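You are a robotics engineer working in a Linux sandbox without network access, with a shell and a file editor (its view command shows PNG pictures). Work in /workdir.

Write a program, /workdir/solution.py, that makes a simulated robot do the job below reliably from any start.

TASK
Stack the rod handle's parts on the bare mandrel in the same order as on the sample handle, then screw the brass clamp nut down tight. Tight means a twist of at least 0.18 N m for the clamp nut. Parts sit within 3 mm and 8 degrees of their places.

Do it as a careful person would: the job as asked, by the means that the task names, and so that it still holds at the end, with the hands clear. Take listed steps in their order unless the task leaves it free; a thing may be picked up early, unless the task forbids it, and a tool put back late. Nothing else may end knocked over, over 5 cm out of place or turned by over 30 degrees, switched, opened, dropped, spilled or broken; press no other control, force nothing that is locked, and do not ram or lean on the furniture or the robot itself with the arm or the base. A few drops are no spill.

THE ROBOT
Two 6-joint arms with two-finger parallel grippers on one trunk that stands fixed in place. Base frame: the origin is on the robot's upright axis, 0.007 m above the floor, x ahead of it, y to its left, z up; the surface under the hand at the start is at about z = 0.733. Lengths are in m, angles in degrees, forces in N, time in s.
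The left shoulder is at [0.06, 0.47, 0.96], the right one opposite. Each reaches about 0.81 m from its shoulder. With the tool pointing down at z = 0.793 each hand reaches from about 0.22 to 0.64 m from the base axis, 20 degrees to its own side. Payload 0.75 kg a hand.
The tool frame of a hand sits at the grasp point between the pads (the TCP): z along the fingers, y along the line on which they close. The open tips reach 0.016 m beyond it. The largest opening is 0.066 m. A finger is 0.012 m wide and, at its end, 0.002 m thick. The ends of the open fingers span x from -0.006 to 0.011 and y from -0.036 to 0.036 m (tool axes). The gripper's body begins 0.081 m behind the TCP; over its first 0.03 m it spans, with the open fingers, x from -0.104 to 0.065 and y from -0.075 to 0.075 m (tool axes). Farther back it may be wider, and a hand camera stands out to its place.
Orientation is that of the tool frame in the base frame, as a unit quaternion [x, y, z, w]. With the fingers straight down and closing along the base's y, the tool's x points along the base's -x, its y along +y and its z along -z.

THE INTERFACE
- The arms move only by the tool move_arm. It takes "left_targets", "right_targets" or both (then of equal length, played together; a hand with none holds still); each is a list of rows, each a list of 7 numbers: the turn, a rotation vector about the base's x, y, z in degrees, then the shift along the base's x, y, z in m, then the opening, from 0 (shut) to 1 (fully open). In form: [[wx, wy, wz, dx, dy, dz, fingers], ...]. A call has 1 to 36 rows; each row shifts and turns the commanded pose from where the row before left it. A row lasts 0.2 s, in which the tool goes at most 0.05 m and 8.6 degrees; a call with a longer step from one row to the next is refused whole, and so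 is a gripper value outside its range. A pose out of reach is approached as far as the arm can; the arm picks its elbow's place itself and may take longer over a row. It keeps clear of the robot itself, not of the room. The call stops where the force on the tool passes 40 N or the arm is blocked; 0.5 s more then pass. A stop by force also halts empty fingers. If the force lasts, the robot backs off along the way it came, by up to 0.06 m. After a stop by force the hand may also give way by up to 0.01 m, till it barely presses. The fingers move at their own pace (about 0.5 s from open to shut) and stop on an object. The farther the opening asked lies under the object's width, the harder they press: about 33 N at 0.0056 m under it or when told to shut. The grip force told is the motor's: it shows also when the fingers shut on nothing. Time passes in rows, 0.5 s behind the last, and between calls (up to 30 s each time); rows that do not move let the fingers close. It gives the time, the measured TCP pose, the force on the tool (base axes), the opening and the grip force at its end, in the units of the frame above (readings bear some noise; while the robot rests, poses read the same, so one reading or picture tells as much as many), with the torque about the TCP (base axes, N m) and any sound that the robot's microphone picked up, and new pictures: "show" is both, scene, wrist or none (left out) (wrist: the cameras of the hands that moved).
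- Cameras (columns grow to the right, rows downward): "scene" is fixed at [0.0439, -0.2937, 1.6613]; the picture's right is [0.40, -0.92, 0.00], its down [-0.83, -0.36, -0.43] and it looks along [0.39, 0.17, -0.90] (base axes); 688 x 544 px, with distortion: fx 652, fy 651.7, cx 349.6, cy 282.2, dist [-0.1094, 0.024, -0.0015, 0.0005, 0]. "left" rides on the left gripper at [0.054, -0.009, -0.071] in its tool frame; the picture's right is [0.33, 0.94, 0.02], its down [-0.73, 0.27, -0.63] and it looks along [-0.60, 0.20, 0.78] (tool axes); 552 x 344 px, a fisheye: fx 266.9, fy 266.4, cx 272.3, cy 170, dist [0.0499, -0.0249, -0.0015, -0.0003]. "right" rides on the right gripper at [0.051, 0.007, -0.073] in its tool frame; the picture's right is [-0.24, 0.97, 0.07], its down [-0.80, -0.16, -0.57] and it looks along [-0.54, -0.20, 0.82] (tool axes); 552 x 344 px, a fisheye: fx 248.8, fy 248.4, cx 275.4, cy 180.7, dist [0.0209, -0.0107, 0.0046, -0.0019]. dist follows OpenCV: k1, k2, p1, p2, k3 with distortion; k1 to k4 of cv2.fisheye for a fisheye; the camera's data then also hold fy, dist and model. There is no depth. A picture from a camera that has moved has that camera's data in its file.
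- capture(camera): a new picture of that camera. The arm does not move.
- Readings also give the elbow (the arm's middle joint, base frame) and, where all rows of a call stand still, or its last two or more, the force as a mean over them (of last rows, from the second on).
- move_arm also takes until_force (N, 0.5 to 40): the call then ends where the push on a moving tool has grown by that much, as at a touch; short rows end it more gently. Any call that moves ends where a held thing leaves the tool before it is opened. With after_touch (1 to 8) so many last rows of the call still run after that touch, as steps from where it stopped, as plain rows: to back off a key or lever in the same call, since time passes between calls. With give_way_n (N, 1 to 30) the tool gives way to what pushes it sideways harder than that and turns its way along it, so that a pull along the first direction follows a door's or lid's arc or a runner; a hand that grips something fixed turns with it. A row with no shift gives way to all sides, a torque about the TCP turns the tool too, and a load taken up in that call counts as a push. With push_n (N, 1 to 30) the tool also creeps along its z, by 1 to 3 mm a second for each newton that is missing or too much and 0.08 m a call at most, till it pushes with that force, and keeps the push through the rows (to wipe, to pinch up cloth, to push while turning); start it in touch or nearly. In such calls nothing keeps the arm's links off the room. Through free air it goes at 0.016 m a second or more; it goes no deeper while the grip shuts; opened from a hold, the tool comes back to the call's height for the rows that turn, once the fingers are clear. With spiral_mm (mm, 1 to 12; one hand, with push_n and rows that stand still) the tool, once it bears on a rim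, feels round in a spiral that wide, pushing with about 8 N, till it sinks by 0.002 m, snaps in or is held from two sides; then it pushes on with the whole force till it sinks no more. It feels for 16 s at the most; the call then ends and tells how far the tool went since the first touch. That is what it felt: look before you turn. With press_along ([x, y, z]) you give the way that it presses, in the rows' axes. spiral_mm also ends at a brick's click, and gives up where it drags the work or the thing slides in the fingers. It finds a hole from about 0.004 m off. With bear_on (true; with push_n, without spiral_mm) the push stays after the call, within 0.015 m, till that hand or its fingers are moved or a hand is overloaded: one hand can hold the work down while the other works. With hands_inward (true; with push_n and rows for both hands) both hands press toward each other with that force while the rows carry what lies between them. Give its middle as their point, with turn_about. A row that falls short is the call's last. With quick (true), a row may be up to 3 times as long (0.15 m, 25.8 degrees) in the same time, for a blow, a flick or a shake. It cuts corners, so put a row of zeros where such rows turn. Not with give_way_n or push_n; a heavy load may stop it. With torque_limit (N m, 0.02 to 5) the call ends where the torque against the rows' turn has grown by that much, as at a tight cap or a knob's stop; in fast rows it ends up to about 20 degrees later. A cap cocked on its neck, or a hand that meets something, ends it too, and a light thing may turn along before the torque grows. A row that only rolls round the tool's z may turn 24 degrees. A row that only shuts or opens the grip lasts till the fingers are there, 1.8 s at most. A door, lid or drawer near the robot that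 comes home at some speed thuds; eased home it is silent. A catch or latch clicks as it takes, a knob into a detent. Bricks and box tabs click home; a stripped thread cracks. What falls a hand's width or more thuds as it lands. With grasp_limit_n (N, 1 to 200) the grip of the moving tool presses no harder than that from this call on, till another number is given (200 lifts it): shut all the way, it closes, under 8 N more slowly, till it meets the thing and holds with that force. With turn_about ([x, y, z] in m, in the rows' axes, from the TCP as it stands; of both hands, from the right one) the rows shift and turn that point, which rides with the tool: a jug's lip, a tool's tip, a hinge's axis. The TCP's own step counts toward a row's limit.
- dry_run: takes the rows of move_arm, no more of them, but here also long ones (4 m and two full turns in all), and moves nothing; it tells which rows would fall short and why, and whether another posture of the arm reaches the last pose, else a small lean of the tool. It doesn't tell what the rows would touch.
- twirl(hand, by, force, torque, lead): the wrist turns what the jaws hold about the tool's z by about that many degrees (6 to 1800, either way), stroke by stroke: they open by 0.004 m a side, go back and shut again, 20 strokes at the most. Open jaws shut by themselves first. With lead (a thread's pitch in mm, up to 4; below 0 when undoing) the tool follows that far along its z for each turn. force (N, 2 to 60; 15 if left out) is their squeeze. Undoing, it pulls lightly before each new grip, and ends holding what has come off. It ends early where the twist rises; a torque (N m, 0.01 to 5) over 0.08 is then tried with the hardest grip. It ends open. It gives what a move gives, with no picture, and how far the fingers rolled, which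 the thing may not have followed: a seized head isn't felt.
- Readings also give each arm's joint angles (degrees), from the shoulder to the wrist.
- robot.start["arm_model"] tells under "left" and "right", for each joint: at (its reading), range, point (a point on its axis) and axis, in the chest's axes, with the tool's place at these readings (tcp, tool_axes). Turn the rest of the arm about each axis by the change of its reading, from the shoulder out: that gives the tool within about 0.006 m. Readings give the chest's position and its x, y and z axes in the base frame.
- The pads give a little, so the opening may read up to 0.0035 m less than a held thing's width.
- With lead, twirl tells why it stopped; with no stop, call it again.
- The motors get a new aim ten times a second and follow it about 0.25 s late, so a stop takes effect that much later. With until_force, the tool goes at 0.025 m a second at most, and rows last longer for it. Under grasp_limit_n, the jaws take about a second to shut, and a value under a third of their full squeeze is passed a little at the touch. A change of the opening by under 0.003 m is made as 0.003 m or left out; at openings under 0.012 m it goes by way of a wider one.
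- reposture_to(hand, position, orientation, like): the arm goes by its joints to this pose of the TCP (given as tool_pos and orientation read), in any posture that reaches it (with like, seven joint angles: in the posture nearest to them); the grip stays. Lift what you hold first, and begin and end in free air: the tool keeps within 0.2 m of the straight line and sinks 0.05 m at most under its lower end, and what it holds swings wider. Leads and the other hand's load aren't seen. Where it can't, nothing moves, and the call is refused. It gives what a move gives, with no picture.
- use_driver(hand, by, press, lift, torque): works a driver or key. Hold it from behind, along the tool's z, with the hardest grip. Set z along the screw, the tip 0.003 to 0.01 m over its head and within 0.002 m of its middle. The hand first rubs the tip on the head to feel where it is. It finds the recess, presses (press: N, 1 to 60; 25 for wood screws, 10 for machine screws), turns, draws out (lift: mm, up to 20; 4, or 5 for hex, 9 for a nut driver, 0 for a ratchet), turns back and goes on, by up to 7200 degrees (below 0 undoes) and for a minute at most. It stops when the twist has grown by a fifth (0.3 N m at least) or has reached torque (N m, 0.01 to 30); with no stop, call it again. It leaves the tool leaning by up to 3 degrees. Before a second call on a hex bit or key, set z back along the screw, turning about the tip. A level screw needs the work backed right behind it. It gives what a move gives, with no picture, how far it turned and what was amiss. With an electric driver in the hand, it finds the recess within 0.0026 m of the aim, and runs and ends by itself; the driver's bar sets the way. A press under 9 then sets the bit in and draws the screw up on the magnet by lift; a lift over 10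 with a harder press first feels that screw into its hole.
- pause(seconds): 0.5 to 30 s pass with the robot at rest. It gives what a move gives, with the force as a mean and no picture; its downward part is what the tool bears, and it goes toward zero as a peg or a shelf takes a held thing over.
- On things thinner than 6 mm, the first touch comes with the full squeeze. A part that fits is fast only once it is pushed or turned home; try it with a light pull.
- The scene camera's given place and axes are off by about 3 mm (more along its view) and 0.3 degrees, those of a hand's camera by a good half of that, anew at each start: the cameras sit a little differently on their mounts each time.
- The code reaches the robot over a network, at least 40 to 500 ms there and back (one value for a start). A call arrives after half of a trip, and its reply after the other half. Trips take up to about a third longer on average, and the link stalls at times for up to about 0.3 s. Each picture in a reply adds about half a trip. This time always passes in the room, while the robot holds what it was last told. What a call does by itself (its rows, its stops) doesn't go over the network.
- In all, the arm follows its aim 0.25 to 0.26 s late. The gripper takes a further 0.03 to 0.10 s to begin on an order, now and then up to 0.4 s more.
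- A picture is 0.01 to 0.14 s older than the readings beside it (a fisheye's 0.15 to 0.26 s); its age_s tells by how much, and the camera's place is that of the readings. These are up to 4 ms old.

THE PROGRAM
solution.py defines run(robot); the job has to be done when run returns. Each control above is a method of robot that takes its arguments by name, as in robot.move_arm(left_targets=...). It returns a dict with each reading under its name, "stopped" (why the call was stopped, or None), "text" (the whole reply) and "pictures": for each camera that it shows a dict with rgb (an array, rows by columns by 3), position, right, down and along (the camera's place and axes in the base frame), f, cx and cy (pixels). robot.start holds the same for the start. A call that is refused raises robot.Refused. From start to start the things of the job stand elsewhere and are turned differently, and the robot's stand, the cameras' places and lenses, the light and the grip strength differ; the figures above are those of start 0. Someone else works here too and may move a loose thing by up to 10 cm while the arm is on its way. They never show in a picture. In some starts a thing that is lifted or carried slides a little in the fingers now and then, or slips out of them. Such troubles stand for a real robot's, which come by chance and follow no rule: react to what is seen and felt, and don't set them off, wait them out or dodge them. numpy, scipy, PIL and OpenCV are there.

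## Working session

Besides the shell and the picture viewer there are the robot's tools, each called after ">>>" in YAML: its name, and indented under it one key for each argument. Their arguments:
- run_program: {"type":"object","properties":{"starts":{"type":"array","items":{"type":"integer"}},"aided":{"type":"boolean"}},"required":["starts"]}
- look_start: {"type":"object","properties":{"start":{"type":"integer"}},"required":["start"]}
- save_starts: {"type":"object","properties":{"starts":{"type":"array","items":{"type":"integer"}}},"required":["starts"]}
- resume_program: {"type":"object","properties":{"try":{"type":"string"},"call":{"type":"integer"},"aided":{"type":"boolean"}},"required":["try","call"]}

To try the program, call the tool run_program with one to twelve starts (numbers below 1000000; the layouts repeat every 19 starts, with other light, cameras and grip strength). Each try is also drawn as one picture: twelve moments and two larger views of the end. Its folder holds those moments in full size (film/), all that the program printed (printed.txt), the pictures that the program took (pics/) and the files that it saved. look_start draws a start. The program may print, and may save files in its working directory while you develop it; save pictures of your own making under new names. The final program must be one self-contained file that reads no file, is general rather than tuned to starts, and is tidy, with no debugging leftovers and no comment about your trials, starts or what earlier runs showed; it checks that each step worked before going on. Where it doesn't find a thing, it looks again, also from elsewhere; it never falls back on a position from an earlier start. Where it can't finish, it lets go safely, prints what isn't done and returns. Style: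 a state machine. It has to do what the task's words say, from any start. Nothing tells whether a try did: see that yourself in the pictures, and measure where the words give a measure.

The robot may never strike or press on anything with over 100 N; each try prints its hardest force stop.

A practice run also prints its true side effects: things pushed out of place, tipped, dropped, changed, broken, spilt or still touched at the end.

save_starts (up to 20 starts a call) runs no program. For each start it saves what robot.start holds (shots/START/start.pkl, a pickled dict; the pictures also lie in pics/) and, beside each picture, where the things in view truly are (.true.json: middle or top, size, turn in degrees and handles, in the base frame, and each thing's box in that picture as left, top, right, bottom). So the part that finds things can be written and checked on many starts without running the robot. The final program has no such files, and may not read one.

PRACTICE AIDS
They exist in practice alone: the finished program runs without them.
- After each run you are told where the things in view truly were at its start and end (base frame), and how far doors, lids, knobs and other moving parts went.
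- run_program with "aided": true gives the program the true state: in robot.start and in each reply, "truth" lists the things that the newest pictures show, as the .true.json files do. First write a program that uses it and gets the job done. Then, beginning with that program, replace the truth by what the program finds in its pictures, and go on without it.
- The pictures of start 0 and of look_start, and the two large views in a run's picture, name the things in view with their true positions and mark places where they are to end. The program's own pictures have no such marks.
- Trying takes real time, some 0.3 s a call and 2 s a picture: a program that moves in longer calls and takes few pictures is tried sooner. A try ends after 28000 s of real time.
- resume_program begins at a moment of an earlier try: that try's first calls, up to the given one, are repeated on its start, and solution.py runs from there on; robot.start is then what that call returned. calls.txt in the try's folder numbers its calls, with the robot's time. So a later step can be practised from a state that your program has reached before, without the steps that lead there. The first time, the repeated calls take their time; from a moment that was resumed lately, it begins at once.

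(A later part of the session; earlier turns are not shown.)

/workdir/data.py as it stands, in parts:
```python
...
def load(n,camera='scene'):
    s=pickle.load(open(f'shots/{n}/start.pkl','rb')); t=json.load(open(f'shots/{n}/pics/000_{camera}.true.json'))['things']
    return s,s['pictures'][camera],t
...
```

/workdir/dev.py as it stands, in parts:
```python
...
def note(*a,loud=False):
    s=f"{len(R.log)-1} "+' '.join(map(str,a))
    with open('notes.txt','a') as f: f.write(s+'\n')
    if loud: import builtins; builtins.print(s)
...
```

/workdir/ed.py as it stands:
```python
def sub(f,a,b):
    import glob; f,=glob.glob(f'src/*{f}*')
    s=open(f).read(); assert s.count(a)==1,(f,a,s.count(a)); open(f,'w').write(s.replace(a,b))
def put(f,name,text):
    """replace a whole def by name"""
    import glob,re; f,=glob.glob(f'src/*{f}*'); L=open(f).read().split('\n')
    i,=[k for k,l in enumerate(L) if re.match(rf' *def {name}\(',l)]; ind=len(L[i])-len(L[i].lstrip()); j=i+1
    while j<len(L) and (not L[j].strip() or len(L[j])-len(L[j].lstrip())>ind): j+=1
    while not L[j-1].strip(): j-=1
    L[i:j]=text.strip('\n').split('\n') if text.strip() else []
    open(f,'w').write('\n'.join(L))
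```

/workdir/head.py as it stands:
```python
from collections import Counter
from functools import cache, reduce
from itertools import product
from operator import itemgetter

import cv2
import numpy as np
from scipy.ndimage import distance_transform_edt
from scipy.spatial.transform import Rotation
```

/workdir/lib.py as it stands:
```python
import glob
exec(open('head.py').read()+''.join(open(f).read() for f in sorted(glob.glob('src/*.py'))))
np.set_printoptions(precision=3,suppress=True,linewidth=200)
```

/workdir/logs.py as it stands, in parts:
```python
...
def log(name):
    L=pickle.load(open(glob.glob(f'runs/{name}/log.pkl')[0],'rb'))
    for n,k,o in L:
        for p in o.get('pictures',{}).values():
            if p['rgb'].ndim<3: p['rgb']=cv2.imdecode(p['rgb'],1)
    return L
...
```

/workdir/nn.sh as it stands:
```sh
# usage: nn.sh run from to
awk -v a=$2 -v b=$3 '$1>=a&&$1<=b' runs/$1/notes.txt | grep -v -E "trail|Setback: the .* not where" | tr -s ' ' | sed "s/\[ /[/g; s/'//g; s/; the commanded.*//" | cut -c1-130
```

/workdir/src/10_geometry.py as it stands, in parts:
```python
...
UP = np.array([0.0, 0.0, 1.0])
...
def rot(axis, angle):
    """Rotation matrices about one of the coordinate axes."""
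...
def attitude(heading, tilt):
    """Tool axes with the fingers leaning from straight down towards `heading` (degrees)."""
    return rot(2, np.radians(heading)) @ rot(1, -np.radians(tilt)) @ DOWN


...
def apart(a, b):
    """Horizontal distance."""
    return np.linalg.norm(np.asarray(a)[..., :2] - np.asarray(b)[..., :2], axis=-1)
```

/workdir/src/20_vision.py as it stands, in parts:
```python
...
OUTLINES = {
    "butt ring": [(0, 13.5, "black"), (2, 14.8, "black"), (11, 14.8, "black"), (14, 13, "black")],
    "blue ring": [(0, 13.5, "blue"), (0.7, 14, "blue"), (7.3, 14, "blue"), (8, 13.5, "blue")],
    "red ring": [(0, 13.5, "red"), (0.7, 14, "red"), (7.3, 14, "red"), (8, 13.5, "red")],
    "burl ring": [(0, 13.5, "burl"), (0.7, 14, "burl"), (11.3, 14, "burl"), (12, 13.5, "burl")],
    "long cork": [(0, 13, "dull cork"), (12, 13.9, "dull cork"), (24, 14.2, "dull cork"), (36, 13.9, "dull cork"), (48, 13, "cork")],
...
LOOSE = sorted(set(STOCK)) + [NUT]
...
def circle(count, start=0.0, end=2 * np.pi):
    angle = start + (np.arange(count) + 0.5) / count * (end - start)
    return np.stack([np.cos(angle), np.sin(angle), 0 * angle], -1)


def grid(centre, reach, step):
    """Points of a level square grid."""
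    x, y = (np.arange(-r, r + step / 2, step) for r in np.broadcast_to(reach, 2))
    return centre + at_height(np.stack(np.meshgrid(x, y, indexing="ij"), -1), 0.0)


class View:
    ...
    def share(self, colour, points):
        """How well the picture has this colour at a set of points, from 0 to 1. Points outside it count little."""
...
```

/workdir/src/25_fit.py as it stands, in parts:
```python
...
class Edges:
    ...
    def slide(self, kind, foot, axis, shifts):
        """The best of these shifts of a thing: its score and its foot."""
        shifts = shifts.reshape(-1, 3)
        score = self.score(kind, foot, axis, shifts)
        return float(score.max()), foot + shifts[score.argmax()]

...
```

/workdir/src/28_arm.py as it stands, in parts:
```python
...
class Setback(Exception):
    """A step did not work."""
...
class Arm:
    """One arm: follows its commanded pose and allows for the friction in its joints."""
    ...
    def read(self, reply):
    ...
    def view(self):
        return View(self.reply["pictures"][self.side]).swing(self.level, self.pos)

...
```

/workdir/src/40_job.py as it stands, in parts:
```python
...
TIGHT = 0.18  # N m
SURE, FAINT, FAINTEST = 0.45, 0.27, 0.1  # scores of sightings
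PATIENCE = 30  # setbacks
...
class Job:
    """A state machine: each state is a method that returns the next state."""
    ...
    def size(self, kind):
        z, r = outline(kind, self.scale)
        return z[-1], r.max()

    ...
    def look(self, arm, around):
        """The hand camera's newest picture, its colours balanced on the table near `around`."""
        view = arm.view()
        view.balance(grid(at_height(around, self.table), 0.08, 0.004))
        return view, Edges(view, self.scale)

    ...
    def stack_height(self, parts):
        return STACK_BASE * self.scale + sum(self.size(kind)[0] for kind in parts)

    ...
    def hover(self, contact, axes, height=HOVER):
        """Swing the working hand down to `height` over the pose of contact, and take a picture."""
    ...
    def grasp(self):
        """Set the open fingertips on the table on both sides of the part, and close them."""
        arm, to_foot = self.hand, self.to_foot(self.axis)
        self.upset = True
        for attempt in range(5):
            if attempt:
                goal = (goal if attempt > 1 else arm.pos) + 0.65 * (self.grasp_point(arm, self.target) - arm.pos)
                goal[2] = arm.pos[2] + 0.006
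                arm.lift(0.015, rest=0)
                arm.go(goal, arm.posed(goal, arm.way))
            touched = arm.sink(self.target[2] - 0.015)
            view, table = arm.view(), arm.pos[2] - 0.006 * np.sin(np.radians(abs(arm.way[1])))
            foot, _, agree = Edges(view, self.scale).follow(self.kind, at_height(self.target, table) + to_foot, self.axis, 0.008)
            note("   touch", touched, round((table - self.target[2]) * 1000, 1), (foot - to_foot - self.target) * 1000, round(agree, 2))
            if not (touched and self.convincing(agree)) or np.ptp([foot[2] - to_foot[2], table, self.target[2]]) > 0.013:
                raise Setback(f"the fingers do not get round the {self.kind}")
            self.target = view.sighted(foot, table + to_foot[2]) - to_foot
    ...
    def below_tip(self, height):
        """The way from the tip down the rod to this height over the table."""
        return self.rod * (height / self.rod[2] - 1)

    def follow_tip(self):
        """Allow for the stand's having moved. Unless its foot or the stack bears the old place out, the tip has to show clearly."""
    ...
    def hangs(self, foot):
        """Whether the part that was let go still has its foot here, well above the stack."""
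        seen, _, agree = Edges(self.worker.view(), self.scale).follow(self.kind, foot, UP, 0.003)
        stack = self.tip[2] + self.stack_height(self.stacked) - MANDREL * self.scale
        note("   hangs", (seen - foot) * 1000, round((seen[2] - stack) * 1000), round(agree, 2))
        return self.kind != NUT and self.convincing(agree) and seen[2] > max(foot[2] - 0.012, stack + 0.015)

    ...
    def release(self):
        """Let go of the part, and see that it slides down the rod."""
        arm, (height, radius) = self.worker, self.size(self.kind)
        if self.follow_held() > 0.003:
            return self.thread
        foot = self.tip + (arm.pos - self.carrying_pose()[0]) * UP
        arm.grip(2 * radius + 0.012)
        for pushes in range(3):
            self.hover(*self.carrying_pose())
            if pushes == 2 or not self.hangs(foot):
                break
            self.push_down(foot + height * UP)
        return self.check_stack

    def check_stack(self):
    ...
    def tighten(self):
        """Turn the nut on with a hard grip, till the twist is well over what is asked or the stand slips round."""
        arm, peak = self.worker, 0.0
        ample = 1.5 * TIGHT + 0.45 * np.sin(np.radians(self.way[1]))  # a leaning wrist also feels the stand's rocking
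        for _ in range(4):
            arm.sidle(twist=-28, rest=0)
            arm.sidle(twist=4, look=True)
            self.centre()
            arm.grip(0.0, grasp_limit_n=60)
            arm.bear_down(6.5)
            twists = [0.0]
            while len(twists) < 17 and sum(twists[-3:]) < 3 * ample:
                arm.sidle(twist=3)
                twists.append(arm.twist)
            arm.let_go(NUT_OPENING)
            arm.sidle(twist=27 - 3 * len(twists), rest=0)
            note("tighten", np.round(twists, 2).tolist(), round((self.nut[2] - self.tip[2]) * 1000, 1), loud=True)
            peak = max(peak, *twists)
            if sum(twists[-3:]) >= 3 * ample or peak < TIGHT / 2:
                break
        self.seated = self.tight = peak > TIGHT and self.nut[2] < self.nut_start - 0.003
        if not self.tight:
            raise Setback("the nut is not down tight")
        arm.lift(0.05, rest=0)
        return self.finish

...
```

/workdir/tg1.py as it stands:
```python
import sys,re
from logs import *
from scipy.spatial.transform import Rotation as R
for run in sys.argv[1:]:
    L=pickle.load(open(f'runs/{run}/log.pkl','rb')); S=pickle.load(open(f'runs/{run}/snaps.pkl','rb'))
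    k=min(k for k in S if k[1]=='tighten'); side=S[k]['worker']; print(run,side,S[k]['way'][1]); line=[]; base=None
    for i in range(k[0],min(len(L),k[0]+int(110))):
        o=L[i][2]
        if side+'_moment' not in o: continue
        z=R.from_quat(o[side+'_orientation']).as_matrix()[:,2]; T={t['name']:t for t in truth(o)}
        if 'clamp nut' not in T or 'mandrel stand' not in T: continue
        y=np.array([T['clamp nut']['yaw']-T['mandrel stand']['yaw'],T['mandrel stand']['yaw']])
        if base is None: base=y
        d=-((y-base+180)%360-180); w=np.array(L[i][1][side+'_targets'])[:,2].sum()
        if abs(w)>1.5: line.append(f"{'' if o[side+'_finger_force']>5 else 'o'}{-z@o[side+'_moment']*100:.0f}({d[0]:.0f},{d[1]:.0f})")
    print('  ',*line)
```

>>> run_program:
  starts: [41,47,49,58,59,61]
  aided: true

```text
start 41: the program ran to its end; ended at 1565 s after 657 calls; force stops 0; side effects: none; picture: runs/044_start41/film.png
truly, at the start (base frame, m): mandrel stand middle [0.326, 0.091, 0.861], turned -179.0 degrees; butt ring middle [0.322, 0.218, 0.756], turned 141.0 degrees; trim ring middle [0.227, 0.274, 0.753], turned 33.0 degrees; long cork grip middle [0.401, -0.023, 0.771], turned 21.0 degrees; burl ring middle [0.299, -0.044, 0.755], turned 168.0 degrees; trim ring middle [0.332, 0.011, 0.753], turned 10.0 degrees; rod reel seat middle [0.357, -0.065, 0.777], turned -52.0 degrees; trim ring middle [0.229, 0.105, 0.753], turned 64.0 degrees; short cork grip middle [0.22, -0.026, 0.761], turned -19.0 degrees; burl ring middle [0.355, -0.178, 0.755], turned -120.0 degrees; winding check middle [0.241, 0.193, 0.754], turned 10.0 degrees; clamp nut middle [0.291, -0.097, 0.756], turned 14.0 degrees; lid middle [0.514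, 0.112, 0.959], turned -112.0 degrees; sample rod handle middle [0.408, 0.226, 0.863], turned -102.0 degrees; water bottle middle [0.514, 0.112, 0.856], turned -112.0 degrees; soaking tub middle [0.508, -0.044, 0.79], turned -91.0 degrees
truly, at the end (base frame, m): mandrel stand middle [0.326, 0.091, 0.861], turned -179.0 degrees; butt ring middle [0.326, 0.091, 0.776], turned -119.0 degrees; trim ring middle [0.326, 0.091, 0.793], turned 151.0 degrees; long cork grip middle [0.326, 0.091, 0.819], turned 18.0 degrees; burl ring middle [0.326, 0.091, 0.847], turned 128.0 degrees; trim ring middle [0.326, 0.091, 0.856], turned -100.0 degrees; rod reel seat middle [0.326, 0.091, 0.888], turned 114.0 degrees; trim ring middle [0.326, 0.091, 0.786], turned -11.0 degrees; short cork grip middle [0.22, -0.026, 0.761], turned -19.0 degrees; burl ring middle [0.355, -0.178, 0.755], turned -120.0 degrees; winding check middle [0.241, 0.193, 0.754], turned 10.0 degrees; clamp nut middle [0.291, -0.097, 0.756], turned 14.0 degrees; take-up spool middle [0.485, -0.562, 0.833], turned -21.0 degrees; motor shaft middle [0.502, -0.518, 0.833], turned to -0.0 degrees (shut 0.0, open 360.0); line guide middle [0.574, -0.53, 0.851], slid to 0.0 (shut -0.05, open 0.036); sample rod handle middle [0.408, 0.226, 0.863], turned -102.0 degrees
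truly, parts that move: power switch turns from -12 (shut) to 12 (open) degrees: 12 at the start, 12 to 12 on the way, 12 at the end; jog button slides from 0 (shut) to 4 (open) mm: -0 at the start, -0 to -0 on the way, -0 at the end; speed dial turns from 0 (shut) to 240 (open) degrees: 0 at the start, 0 to 0 on the way, 0 at the end; line guide slides from -50 (shut) to 36 (open) mm: 0 at the start, 0 to 0 on the way, 0 at the end; drag knob turns from 0 (shut) to 240 (open) degrees: 120 at the start, 120 to 120 on the way, 120 at the end; motor shaft turns from 0 (shut) to 360 (open) degrees: -0 at the start, -0 to -0 on the way, -0 at the end; run switch turns from -22 (shut) to 22 (open) degrees: -22 at the start, -22 to -22 on the way, -22 at the end; spool axle turns from 0 (shut) to 360 (open) degrees: -0 at the start, -0 to -0 on the way, -0 at the end
79 Setback: out of reach
86 Setback: out of reach
181 Setback: stopped in row 2 (left hand): the held thing left the tool; the comman
494 Setback: the reel seat is not where it was
499 Setback: the reel seat is not where it was
537 Setback: the reel seat is not where it was
581 Setback: the blue ring is not in sight
585 Setback: the blue ring is not where it was
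591 Setback: the blue ring is not where it was
596 Setback: the blue ring is not where it was
609 Setback: the blue ring is not in sight
621 Setback: the blue ring is not in sight
625 Setback: the blue ring is not where it was
638 Setback: the blue ring is not in sight
642 Setback: the blue ring is not where it was
655 Setback: the blue ring is not in sight
657 Not done: still to be put on the mandrel: blue ring, burl ring, short cork, winding check, clamp nut
657 Not done: the nut is not tight.

start 47: the program ran to its end; ended at 1849 s after 893 calls; force stops 0; side effects: none; picture: runs/044_start47/film.png
truly, at the start (base frame, m): mandrel stand middle [0.335, 0.164, 0.865], turned 124.0 degrees; butt ring middle [0.494, 0.084, 0.753], turned -103.0 degrees; trim ring middle [0.37, -0.043, 0.75], turned 23.0 degrees; long cork grip middle [0.487, 0.04, 0.769], turned 65.0 degrees; burl ring middle [0.452, 0.127, 0.752], turned -7.0 degrees; trim ring middle [0.477, -0.022, 0.75], turned -3.0 degrees; rod reel seat middle [0.396, -0.132, 0.775], turned -150.0 degrees; trim ring middle [0.325, 0.009, 0.75], turned 67.0 degrees; short cork grip middle [0.519, 0.159, 0.758], turned -17.0 degrees; burl ring middle [0.531, -0.089, 0.752], turned -4.0 degrees; winding check middle [0.359, -0.162, 0.751], turned 16.0 degrees; clamp nut middle [0.434, -0.078, 0.753], turned 162.0 degrees; lid middle [0.575, 0.104, 0.956], turned -124.0 degrees; sample rod handle middle [0.481, 0.246, 0.867], turned -82.0 degrees; water bottle middle [0.575, 0.104, 0.852], turned -124.0 degrees; soaking tub middle [0.636, -0.058, 0.781], turned -89.0 degrees
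truly, at the end (base frame, m): mandrel stand middle [0.336, 0.164, 0.865], turned 123.0 degrees; butt ring middle [0.336, 0.163, 0.774], turned 25.0 degrees; trim ring middle [0.336, 0.163, 0.92], turned 115.0 degrees; long cork grip middle [0.336, 0.163, 0.813], turned 82.0 degrees; burl ring middle [0.336, 0.163, 0.843], turned 11.0 degrees; trim ring middle [0.336, 0.163, 0.852], turned 118.0 degrees; rod reel seat middle [0.336, 0.164, 0.886], turned 21.0 degrees; trim ring middle [0.336, 0.164, 0.785], turned 37.0 degrees; short cork grip middle [0.336, 0.163, 0.936], turned 116.0 degrees; burl ring middle [0.336, 0.163, 0.955], turned 75.0 degrees; winding check middle [0.336, 0.163, 0.966], turned -135.0 degrees; clamp nut middle [0.336, 0.164, 0.978], turned -146.0 degrees
truly, parts that move: power switch turns from -12 (shut) to 12 (open) degrees: 12 at the start, 12 to 12 on the way, 12 at the end; jog button slides from 0 (shut) to 4 (open) mm: -0 at the start, -0 to -0 on the way, -0 at the end; speed dial turns from 0 (shut) to 240 (open) degrees: 0 at the start, 0 to 0 on the way, 0 at the end
242 Setback: the red ring is not where it was
528 Setback: the short cork is not in sight
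540 Setback: the short cork is not in sight
891 tighten [0.0, 0.09, 0.12, 0.15, 0.17, 0.19, 0.28, 0.35] -13.0
893 Done: the handle is stacked and the nut is tight.

start 49: the program ran to its end; ended at 1558 s after 892 calls; force stops 0; side effects: none; picture: runs/044_start49/film.png
truly, at the start (base frame, m): mandrel stand middle [0.446, 0.065, 0.864], turned -96.0 degrees; butt ring middle [0.39, 0.204, 0.752], turned 166.0 degrees; trim ring middle [0.44, -0.179, 0.749], turned 172.0 degrees; long cork grip middle [0.356, 0.045, 0.768], turned -6.0 degrees; burl ring middle [0.339, -0.021, 0.751], turned -75.0 degrees; trim ring middle [0.363, -0.192, 0.749], turned 168.0 degrees; rod reel seat middle [0.386, -0.08, 0.774], turned 43.0 degrees; trim ring middle [0.304, -0.073, 0.749], turned -147.0 degrees; short cork grip middle [0.347, 0.093, 0.758], turned -15.0 degrees; burl ring middle [0.292, -0.039, 0.751], turned -72.0 degrees; winding check middle [0.333, -0.154, 0.75], turned 69.0 degrees; clamp nut middle [0.481, -0.063, 0.752], turned 89.0 degrees; lid middle [0.545, 0.03, 0.955], turned -116.0 degrees; water bottle middle [0.545, 0.03, 0.851], turned -116.0 degrees; sample rod handle middle [0.507, 0.171, 0.865], turned -79.0 degrees; soaking tub middle [0.599, -0.113, 0.784], turned -94.0 degrees
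truly, at the end (base frame, m): mandrel stand middle [0.444, 0.064, 0.864], turned -100.0 degrees; butt ring middle [0.444, 0.064, 0.773], turned -140.0 degrees; trim ring middle [0.445, 0.064, 0.917], turned 1.0 degrees; long cork grip middle [0.445, 0.064, 0.811], turned -69.0 degrees; burl ring middle [0.445, 0.064, 0.952], turned -69.0 degrees; trim ring middle [0.445, 0.064, 0.851], turned -69.0 degrees; rod reel seat middle [0.445, 0.064, 0.884], turned -18.0 degrees; trim ring middle [0.444, 0.064, 0.784], turned -167.0 degrees; short cork grip middle [0.445, 0.064, 0.934], turned 7.0 degrees; burl ring middle [0.444, 0.064, 0.841], turned 58.0 degrees; winding check middle [0.444, 0.064, 0.963], turned -6.0 degrees; clamp nut middle [0.444, 0.064, 0.975], turned -131.0 degrees; take-up spool middle [0.543, -0.628, 0.829], turned -24.0 degrees; motor shaft middle [0.563, -0.586, 0.829], turned to -0.0 degrees (shut 0.0, open 360.0)
truly, parts that move: power switch turns from -12 (shut) to 12 (open) degrees: 12 at the start, 12 to 12 on the way, 12 at the end; jog button slides from 0 (shut) to 4 (open) mm: -0 at the start, -0 to -0 on the way, -0 at the end; motor shaft turns from 0 (shut) to 360 (open) degrees: -0 at the start, -0 to -0 on the way, -0 at the end
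19 Setback: the butt ring is not where it was
878 tighten [0.0, 0.19, 0.16, 0.17, 0.2, 0.24, 0.24, 0.31, 0.27, 0.35, 0.3, 0.35, 0.36, 0.27, 0.23, 0.21, 0.21] -13.5
890 tighten [0.0, 0.18, 0.27, 0.36, 0.38, 0.36] -13.7
892 Done: the handle is stacked and the nut is tight.

start 58: the program ran to its end; ended at 2405 s after 1489 calls; force stops 0; side effects: none; picture: runs/044_start58/film.png
truly, at the start (base frame, m): mandrel stand middle [0.495, -0.032, 0.851], turned -100.0 degrees; butt ring middle [0.403, -0.186, 0.745], turned 86.0 degrees; trim ring middle [0.416, 0.036, 0.743], turned -79.0 degrees; long cork grip middle [0.374, -0.03, 0.761], turned -119.0 degrees; burl ring middle [0.414, -0.073, 0.744], turned -5.0 degrees; trim ring middle [0.399, -0.286, 0.743], turned -75.0 degrees; rod reel seat middle [0.453, -0.29, 0.767], turned -1.0 degrees; trim ring middle [0.452, -0.131, 0.743], turned 85.0 degrees; short cork grip middle [0.48, 0.049, 0.751], turned -9.0 degrees; burl ring middle [0.457, -0.187, 0.744], turned -167.0 degrees; winding check middle [0.524, -0.181, 0.744], turned -33.0 degrees; clamp nut middle [0.346, -0.112, 0.746], turned -76.0 degrees; lid middle [0.608, -0.029, 0.949], turned -99.0 degrees; sample rod handle middle [0.531, 0.113, 0.853], turned -87.0 degrees; water bottle middle [0.608, -0.029, 0.845], turned -99.0 degrees; soaking tub middle [0.66, -0.194, 0.774], turned -92.0 degrees
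truly, at the end (base frame, m): mandrel stand middle [0.499, -0.041, 0.851], turned -163.0 degrees; butt ring middle [0.499, -0.041, 0.766], turned -29.0 degrees; trim ring middle [0.499, -0.041, 0.902], turned -116.0 degrees; long cork grip middle [0.499, -0.041, 0.802], turned 126.0 degrees; burl ring middle [0.499, -0.041, 0.935], turned -112.0 degrees; trim ring middle [0.499, -0.042, 0.839], turned -82.0 degrees; rod reel seat middle [0.499, -0.042, 0.87], turned -18.0 degrees; trim ring middle [0.499, -0.041, 0.776], turned -30.0 degrees; short cork grip middle [0.499, -0.041, 0.918], turned -18.0 degrees; burl ring middle [0.499, -0.042, 0.83], turned -102.0 degrees; winding check middle [0.499, -0.041, 0.945], turned -65.0 degrees; clamp nut middle [0.499, -0.041, 0.957], turned 136.0 degrees
truly, parts that move: power switch turns from -12 (shut) to 12 (open) degrees: 12 at the start, 12 to 12 on the way, 12 at the end; jog button slides from 0 (shut) to 4 (open) mm: -0 at the start, -0 to -0 on the way, -0 at the end; speed dial turns from 0 (shut) to 240 (open) degrees: 0 at the start, 0 to 0 on the way, 0 at the end
1393 tighten [0.0, 0.17, 0.21, 0.16, 0.18, 0.24, 0.24, 0.18, 0.27, 0.31, 0.16, 0.18, 0.17, 0.23, 0.25, 0.3, 0.26] -11.6
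1434 tighten [0.0, 0.22, 0.23, 0.24, 0.23, 0.18, 0.15, 0.12, 0.13, 0.18, 0.19, 0.25, 0.08, 0.15, 0.09, 0.19, 0.17] -11.6
1459 tighten [0.0, 0.22, 0.12, 0.18, 0.11, 0.16, 0.27, 0.24, 0.17, 0.26, 0.22, 0.03, 0.03, 0.12, 0.1, 0.14, -0.03] -11.4
1487 tighten [0.0, 0.24, 0.06, 0.12, 0.11, 0.16, 0.25, 0.19, 0.21, 0.05, 0.1, 0.17, 0.04, 0.12, 0.1, 0.02, 0.07] -11.6
1489 Done: the handle is stacked and the nut is tight.

start 59: the program ran to its end; ended at 2314 s after 1215 calls; force stops 0; side effects: none; picture: runs/044_start59/film.png
truly, at the start (base frame, m): mandrel stand middle [0.291, 0.022, 0.843], turned -55.0 degrees; butt ring middle [0.32, 0.192, 0.737], turned 96.0 degrees; trim ring middle [0.202, -0.009, 0.734], turned 155.0 degrees; long cork grip middle [0.399, -0.223, 0.753], turned 8.0 degrees; burl ring middle [0.346, -0.211, 0.736], turned 38.0 degrees; trim ring middle [0.396, 0.006, 0.734], turned -174.0 degrees; rod reel seat middle [0.342, -0.067, 0.758], turned 106.0 degrees; trim ring middle [0.276, -0.171, 0.734], turned 116.0 degrees; short cork grip middle [0.248, 0.175, 0.742], turned 125.0 degrees; burl ring middle [0.313, -0.129, 0.736], turned -115.0 degrees; winding check middle [0.328, 0.234, 0.735], turned -33.0 degrees; clamp nut middle [0.405, -0.088, 0.737], turned 160.0 degrees; lid middle [0.465, 0.068, 0.94], turned -45.0 degrees; water bottle middle [0.465, 0.068, 0.837], turned -45.0 degrees; sample rod handle middle [0.393, 0.184, 0.845], turned -95.0 degrees; spooler plug middle [0.534, 0.164, 0.792], turned -88.0 degrees
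truly, at the end (base frame, m): mandrel stand middle [0.3, 0.013, 0.843], turned -84.0 degrees; butt ring middle [0.3, 0.014, 0.757], turned 59.0 degrees; trim ring middle [0.3, 0.013, 0.894], turned 104.0 degrees; long cork grip middle [0.3, 0.013, 0.794], turned 85.0 degrees; burl ring middle [0.3, 0.013, 0.822], turned 109.0 degrees; trim ring middle [0.3, 0.013, 0.831], turned -161.0 degrees; rod reel seat middle [0.3, 0.013, 0.863], turned -7.0 degrees; trim ring middle [0.3, 0.013, 0.767], turned -50.0 degrees; short cork grip middle [0.3, 0.013, 0.91], turned 79.0 degrees; burl ring middle [0.3, 0.013, 0.928], turned -127.0 degrees; winding check middle [0.3, 0.013, 0.938], turned 133.0 degrees; clamp nut middle [0.3, 0.013, 0.95], turned 136.0 degrees; take-up spool middle [0.53, -0.605, 0.814], turned -18.0 degrees; motor shaft middle [0.545, -0.56, 0.814], turned to -0.0 degrees (shut 0.0, open 360.0); power switch middle [0.577, -0.414, 0.832], turned to 12.0 degrees (shut -12.0, open 12.0)
truly, parts that move: power switch turns from -12 (shut) to 12 (open) degrees: 12 at the start, 12 to 12 on the way, 12 at the end; motor shaft turns from 0 (shut) to 360 (open) degrees: -0 at the start, -0 to -0 on the way, -0 at the end; jog button slides from 0 (shut) to 4 (open) mm: -0 at the start, -0 to -0 on the way, -0 at the end; speed dial turns from 0 (shut) to 240 (open) degrees: 0 at the start, 0 to 0 on the way, 0 at the end; run switch turns from -22 (shut) to 22 (open) degrees: -22 at the start, -22 to -22 on the way, -22 at the end
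377 Setback: the burl ring is not where it was
1213 tighten [0.0, 0.18, 0.16, 0.24, 0.23, 0.26, 0.24, 0.19, 0.21, 0.21, 0.21, 0.22, 0.24, 0.3, 0.24, 0.29] -13.9
1215 Done: the handle is stacked and the nut is tight.

start 61: the program ran to its end; ended at 2143 s after 1179 calls; force stops 0; side effects: none; picture: runs/044_start61/film.png
truly, at the start (base frame, m): mandrel stand middle [0.321, 0.133, 0.849], turned -163.0 degrees; butt ring middle [0.367, -0.038, 0.743], turned 4.0 degrees; trim ring middle [0.244, 0.255, 0.74], turned 103.0 degrees; long cork grip middle [0.437, 0.059, 0.759], turned 63.0 degrees; burl ring middle [0.31, -0.035, 0.742], turned -64.0 degrees; trim ring middle [0.334, -0.11, 0.74], turned -47.0 degrees; rod reel seat middle [0.306, 0.031, 0.764], turned -164.0 degrees; trim ring middle [0.38, 0.271, 0.74], turned -34.0 degrees; short cork grip middle [0.339, 0.219, 0.748], turned -36.0 degrees; burl ring middle [0.454, 0.146, 0.742], turned 162.0 degrees; winding check middle [0.379, -0.113, 0.741], turned 34.0 degrees; clamp nut middle [0.372, 0.021, 0.743], turned 152.0 degrees; lid middle [0.521, 0.168, 0.946], turned -21.0 degrees; sample rod handle middle [0.456, 0.266, 0.85], turned -87.0 degrees; spooler plug middle [0.559, 0.256, 0.798], turned -85.0 degrees; water bottle middle [0.521, 0.168, 0.843], turned -21.0 degrees
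truly, at the end (base frame, m): mandrel stand middle [0.328, 0.145, 0.849], turned 163.0 degrees; butt ring middle [0.327, 0.145, 0.763], turned 170.0 degrees; trim ring middle [0.328, 0.146, 0.774], turned 43.0 degrees; long cork grip middle [0.327, 0.145, 0.8], turned 102.0 degrees; burl ring middle [0.328, 0.145, 0.827], turned -89.0 degrees; trim ring middle [0.328, 0.145, 0.837], turned -163.0 degrees; rod reel seat middle [0.328, 0.145, 0.868], turned -147.0 degrees; trim ring middle [0.328, 0.145, 0.9], turned 14.0 degrees; short cork grip middle [0.328, 0.145, 0.916], turned -167.0 degrees; burl ring middle [0.328, 0.145, 0.933], turned 80.0 degrees; winding check middle [0.328, 0.146, 0.943], turned 31.0 degrees; clamp nut middle [0.328, 0.145, 0.955], turned 63.0 degrees; take-up spool middle [0.593, -0.511, 0.82], turned -15.0 degrees; sample rod handle middle [0.456, 0.266, 0.85], turned -87.0 degrees
truly, parts that move: power switch turns from -12 (shut) to 12 (open) degrees: 12 at the start, 12 to 12 on the way, 12 at the end; speed dial turns from 0 (shut) to 240 (open) degrees: 0 at the start, 0 to 0 on the way, 0 at the end
267 Setback: out of reach
776 Setback: stopped in row 26 (left hand): the held thing left the tool; the comma
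1132 Setback: stopped in row 15 (left hand): the held thing left the tool; the comma
1177 tighten [0.0, 0.12, 0.15, 0.18, 0.25, 0.22, 0.25, 0.29, 0.28] -8.5
1179 Done: the handle is stacked and the nut is tight.
```

```bash
cd /workdir; export OMP_NUM_THREADS=1; sh nn.sh 044_start41 150 186 | grep -v -E "kinds|part \[|off"| cut -c1-80 | tail -9; python - <<'E'
from logs import *
for run,i in (('044_start41',79),('044_start41',86),('044_start61',267),('044_start61',776),('044_start41',181)):
    L=pickle.load(open(f'runs/{run}/log.pkl','rb')); S=pickle.load(open(f'runs/{run}/snaps.pkl','rb')); k=[k for k in S if k[0]<i][-1]
    print(run,i,k,[len(v) for kk,v in L[i][1].items() if 'targ' in kk],[l[55:170] for l in L[i][2]['text'].split('\n') if 'reach' in l],np.round(S[k]['way']))
print([(round(o['left_tool_pos'][2]*1000,1),o['left_force'][2],o['left_grip_width']) for n,k,o in L[176:183]])
E
python tg1.py 044_start58 | cut -c1-700; grep -h -c "hangs" runs/044*/notes.txt | tr '\n' ' '
```

```text
168 STOPPED [1.4 -0.2 0.1] drop 6.0
169 held [-3.1 -0.9 11.1] [1.1 5.6] 0.91 0.0243
169 tip [0.2 -0.3 0. ] [-0.2 -1.5 0. -1.8] False 0.69
176 STOPPED [0.7 0.4 0. ] drop 6.1
177 held [-2.9 -1. 10.8] [1.1 5.7] 0.92 0.0243
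177 tip [-0.2 0.3 0. ] [-0.5 -0.8 0. -0.6] False 0.75
181 Setback: stopped in row 2 (left hand): the held thing left the tool
185 fallen [510. -114. 749.5] 0.04
186 search 0.24 0.14 []
044_start41 79 (76, 'approach') [4] ["n: row 1 (row 1: the arm would meet the robot's body; short by 0.007 m and 0.0 degrees)"] [-55.   0.]
044_start41 86 (83, 'approach') [8] ["n: row 6 (row 6: the arm would meet the robot's body; short by 0.009 m and 0.0 degrees)"] [-55.   0.]
044_start61 267 (264, 'approach') [6] ['an: row 4 (row 4: joint 2 at its end (1 is at the shoulder); short by 0.009 m and 0.0 degrees)'] [-54.   0.]
044_start61 776 (775, 'put_down') [26] [] [-54.   0.]
044_start41 181 (127, 'thread') [2] [] [-55.   0.]
[(990.2, 3.6, 0.0243), (1082.9, 1.8, 0.0243), (1001.0, 1.7, 0.0243), (999.8, -1.3, 0.0243), (996.8, -1.8, 0.0243), (993.6, -1.8, 0.0), (993.6, 0.3, 0.04)]
044_start58 right 20
   o-3(-0,-0) o-1(-0,-0) 17(2,-0) 21(5,-0) 16(7,-0) 18(9,-0) 24(12,-0) 24(13,-0) 18(15,-0) 27(16,-0) 31(17,-0) 16(17,-0) 18(17,-0) 17(16,1) 23(17,1) 25(17,1) 30(19,1) 26(20,1) o-0(20,1) o-3(20,1) o-3(20,1) 22(20,3) 23(21,3) 24(21,4) 23(21,5) 18(21,5) 15(21,5) 12(21,5) 13(21,5) 18(21,5) 19(22,5) 25(22,5) 8(23,8) 15(22,11) 9(22,12) 19(23,14) 17(23,16) o0(23,16) o-2(23,16) o-1(23,16) 22(23,16) 12(23,16) 18(23,17) 11(23,17) 16(23,17) 27(23,17) 24(23,17) 17(24,18) 26(24,19) 22(24,19) 3(24,20) 3(25,22) 12(25,25) 10(25,27) 14(25,29) -3(25,33) o1(25,33) o0(25,33) o1(25,33)
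6 12 13 12 11 13 
```

```bash
cd /workdir; export OMP_NUM_THREADS=1; cat > on1.py <<'E'
import sys,glob,re
from lib import *; from logs import *
rows=[]
for d in sorted(glob.glob('runs/04[34]*')+glob.glob('runs/036*')):
    L=pickle.load(open(d+'/log.pkl','rb')); S=pickle.load(open(d+'/snaps.pkl','rb')); H=[int(m[1]) for m in re.finditer(r'(\d+)    tip \[',open(d+'/notes.txt').read())]
    for k,s in S.items():
        if k[1]!='release' or not ((k[0]+2,'survey') in S): continue
        c=s['worker']; job=Job.__new__(Job); vars(job).update(s); arm=job.worker=Arm.__new__(Arm); vars(arm).update(s['arms'][c]); out=[]
        for i in (max(h for h in H if h<k[0]),k[0]+2):
            o=L[i][2]; p=o['pictures'][c]; p['rgb']=cv2.imdecode(p['rgb'],1); arm.read(o); view,edges=job.look(arm,job.tip); stack=job.stack_height(job.stacked); h=job.size(job.kind)[0]
            shows=lambda kind,top: float(view.share(OUTLINES[kind][-1][2], job.tip + job.below_tip(top) + circle(12) * 0.009)); last=['stand',*job.stacked][-1]
            out.append((shows(last,stack),shows(job.kind,stack+h),max(shows(job.kind,f+h) for f in np.linspace(stack,job.rod[2],25)),edges.slide(job.kind,job.tip+job.below_tip(stack),UP,grid(np.zeros(3),0.002,0.0005))[0]))
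        rows.append((d[5:],k[0],len(job.stacked),job.kind,np.array(out)))
pickle.dump(rows,open('on.pkl','wb'))
np.set_printoptions(precision=2,suppress=True,linewidth=250)
for n in range(11):
    A=np.array([r[4] for r in rows if r[2]==n]); D=A[...,1]-A[...,0]
    print(n,len(A),'off: old',np.percentile(A[:,0,0],[0,50]),'new-old max',D[:,0].max().round(2),'| on: old',np.percentile(A[:,1,0],[50,100]),'new-old',np.sort(D[:,1])[:3],'gain',np.sort(D[:,1]-D[:,0])[:3])
E
python on1.py
```

```text
0 20 off: old [0.   0.94] new-old max 0.45 | on: old [0.1  0.93] new-old [-0.06  0.    0.56] gain [-0.01  0.    0.27]
1 21 off: old [0.   0.95] new-old max 0.87 | on: old [0.   0.01] new-old [0.   0.   0.77] gain [-0.01  0.    0.  ]
2 21 off: old [0.  0.9] new-old max 0.0 | on: old [0.   0.92] new-old [-0.92  0.12  0.57] gain [-0.01  0.12  0.57]
3 19 off: old [0.   0.79] new-old max 0.0 | on: old [0.   0.85] new-old [-0.85 -0.85 -0.64] gain [-0.03 -0.    0.03]
4 21 off: old [0.   0.81] new-old max 0.01 | on: old [0.04 0.31] new-old [-0.02  0.69  0.71] gain [0.26 0.68 0.76]
5 21 off: old [0.48 0.81] new-old max -0.48 | on: old [0.02 0.84] new-old [-0.58  0.78  0.78] gain [0.1  1.29 1.45]
6 20 off: old [0.23 0.83] new-old max -0.22 | on: old [0.03 0.08] new-old [0.46 0.66 0.68] gain [1.02 1.24 1.43]
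7 17 off: old [0.46 0.82] new-old max -0.46 | on: old [0.   0.64] new-old [-0.34 -0.19  0.67] gain [0.47 0.57 1.22]
8 18 off: old [0.28 0.76] new-old max -0.26 | on: old [0.   0.09] new-old [0.67 0.73 0.74] gain [1.04 1.28 1.28]
9 19 off: old [0.73 0.8 ] new-old max -0.58 | on: old [0.   0.31] new-old [0.49 0.56 0.59] gain [1.2  1.22 1.29]
10 16 off: old [0.49 0.73] new-old max -0.49 | on: old [0.11 0.35] new-old [-0.17 -0.08 -0.06] gain [0.55 0.56 0.58]
```

```bash
cd /workdir; export OMP_NUM_THREADS=1; cat > e65.py <<'E'
from ed import *
put('job','check_stack','''    def on_rod(self):
        """How much better the hand camera shows the wanted part on the rod than the top that it would hide."""
        view, stack = self.look(self.worker, self.tip)[0], self.stack_height(self.stacked)

        def shows(kind, top):
            return view.share(OUTLINES[kind][-1][2], self.tip + self.below_tip(top) + circle(12) * 0.009)

        old = shows(["stand", *self.stacked][-1], stack)
        new = max(shows(self.kind, foot + self.size(self.kind)[0]) for foot in np.linspace(stack, self.rod[2], 25))
        note("   top", round(old, 2), round(new, 2))
        return new - old

    def look_for_slipped(self):
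        """A part that has left the fingers over the mandrel may have slid onto it. Step back and see."""
        self.hover(self.tip - rot(2, np.radians(self.way[0])) @ [0.002 * self.way[1], 0, 0], self.plumb.T @ attitude(self.way[0], 0))
        return self.count_part if self.on_rod() > 0.1 or self.hangs(self.tip - 0.01 * UP) else self.survey

    def count_part(self):
        self.stacked.append(self.kind)
        self.moved, self.upset, self.sure = False, False, SURE
        return self.survey
''')
sub('job','''        return self.check_stack
''','''        if self.on_rod() < -0.4:
            raise Setback(f"the {self.kind} is not on the stack")
        return self.count_part
''')
sub('job','''            self.upset = True
        return self.survey if self.setbacks < PATIENCE and not self.tight else self.finish
''','''            self.upset = True
        if self.setbacks >= PATIENCE or self.tight:
            return self.finish
        over_tip = self.tip is not None and apart(arm.pos, self.tip) < 0.04
        return self.look_for_slipped if over_tip and self.upset and arm is self.worker and self.kind in LOOSE else self.survey
''')
sub('job','''        arm, peak = self.worker, 0.0
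''','''        arm, peaks = self.worker, [0.0]
''')
sub('job','''            peak = max(peak, *twists)
            if sum(twists[-3:]) >= 3 * ample or peak < TIGHT / 2:
                break
        self.seated = self.tight = peak > TIGHT and''','''            peaks = sorted([*peaks, max(twists)])
            if sum(twists[-3:]) >= 3 * ample or peaks[-2] > 1.35 * TIGHT or peaks[-1] < TIGHT / 2:
                break
        self.seated = self.tight = peaks[-1] > TIGHT and''')
sub('job','till the twist is well over what is asked or the stand slips round.','till the twist stays well over what is asked, or has risen over it in two strokes.')
E
python e65.py; cat > on2.py <<'E'
import sys,glob,re
from lib import *; from logs import *
notes=[]; Job.follow_tip.__globals__['note']=lambda *a,**k:notes.append(a); R={}
for d in sorted(glob.glob('runs/04[34]*')):
    L=pickle.load(open(d+'/log.pkl','rb')); S=pickle.load(open(d+'/snaps.pkl','rb'))
    for k,s in S.items():
        if k[1]!='release' or not ((k[0]+2,'survey') in S) or s['way'][1]>9: continue
        c=s['worker']; job=Job.__new__(Job); vars(job).update(s); arm=job.worker=Arm.__new__(Arm); vars(arm).update(s['arms'][c]); n=len(job.stacked)
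        o=L[k[0]+2][2]; p=o['pictures'][c]; p['rgb']=cv2.imdecode(p['rgb'],1); arm.read(o)
        R.setdefault((n,1),[]).append(job.on_rod())
        if n<10:
            job.stacked=job.stacked+[job.kind]; job.kind=job.order[n+1]; R.setdefault((n+1,0),[]).append(job.on_rod()+5*job.hangs(job.tip-0.01*UP))
np.set_printoptions(precision=2,suppress=True)
for n in range(11): print(n,np.sort(R[n,1])[:3],np.sort(R.get((n,0),[]))[-2:])
E
python on2.py; sh nn.sh 044_start41 488 537 | grep -E "reel seat [lr]|part \[" | cut -c1-70 | head -14
```

```text
0 [0.61 0.61 0.75] []
1 [0.78 0.82 0.85] [-0.86 -0.77]
2 [-0.12  0.64  0.67] [-0.77 -0.76]
3 [0.29 0.78 0.81] [-0.64  0.03]
4 [0.71 0.73 0.73] [-0.56  5.29]
5 [0.13 0.8  0.8 ] [-0.46 -0.14]
6 [0.68 0.73 0.73] [-0.81 -0.25]
7 [0.31 0.67 0.68] [-0.75 -0.72]
8 [0.67 0.75 0.79] [-0.6   4.66]
9 [0.49 0.59 0.78] [4.56 4.92]
10 [-0.17 -0.08  0.51] [-0.59 -0.49]
493 reel seat right [199.7 -351.9] [178. 10.] -0.009 0.01
494 part [-16.6 4.9 -120. ] dz 5 [-1. -1.2] 0.11 0.13
494 part [-41.6 -10. -167.4] dz -42 [1.6 0.4] 0.11 0.14
494 part [-33.2 3. -116.5] dz 9 [0.9 -0.5] 0.12 0.19
494 part [-32.4 2.9 -114.4] dz 11 [1.3 -1.2] 0.13 0.18
494 part [-37.2 -23.6 -123. ] dz 2 [-0. -0.7] 0.13 0.19
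494 part [-36.1 37.8 -125.2] dz 0 [0.4 -0.4] 0.12 0.16
494 part [-5.5 6.5 -142.6] dz -18 [0. -0.] 0.06 0.0
498 reel seat right [338. -268.] [108. 0.] 0.014 0.07
499 part [-1.9 7.1 -130. ] dz -2 [-0.1 -0.1] 0.0 0.02
503 reel seat right [362.7 -56.7] [66. 0.] 0.019 0.04
504 part [-9.8 -9.7 -121.9] dz 3 [-0.5 0.9] 0.62 0.71
505 part [-0.2 2.1 -82.7] dz 0 [0.5 0.8] 0.81 0.64
536 reel seat right [350. 14.] [53. 10.] 0.01 0.026
```

```bash
cd /workdir && wc -l head.py src/*.py && cat build.sh && cat src/50_run.py && cat head.py
```

```text
   10 head.py
   62 src/10_geometry.py
  222 src/20_vision.py
   58 src/22_sample.py
  132 src/25_fit.py
  270 src/28_arm.py
   92 src/30_room.py
  808 src/40_job.py
   13 src/50_run.py
 1667 total
cat head.py src/*.py "$@" > solution.py && python -m py_compile solution.py && wc -l solution.py


def run(robot):
    job = Job(robot)
    state = job.survey
    while state and job.setbacks < PATIENCE + 4:
        try:
            state = state()
        except Exception as trouble:  # a failed step, a refused call or a picture that makes no sense
            print("Setback:", trouble)
            job.setbacks += 1
            state = job.recover
    job.report()
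from collections import Counter
from functools import cache, reduce
from itertools import product
from operator import itemgetter

import cv2
import numpy as np
from scipy.ndimage import distance_transform_edt
from scipy.spatial.transform import Rotation
```

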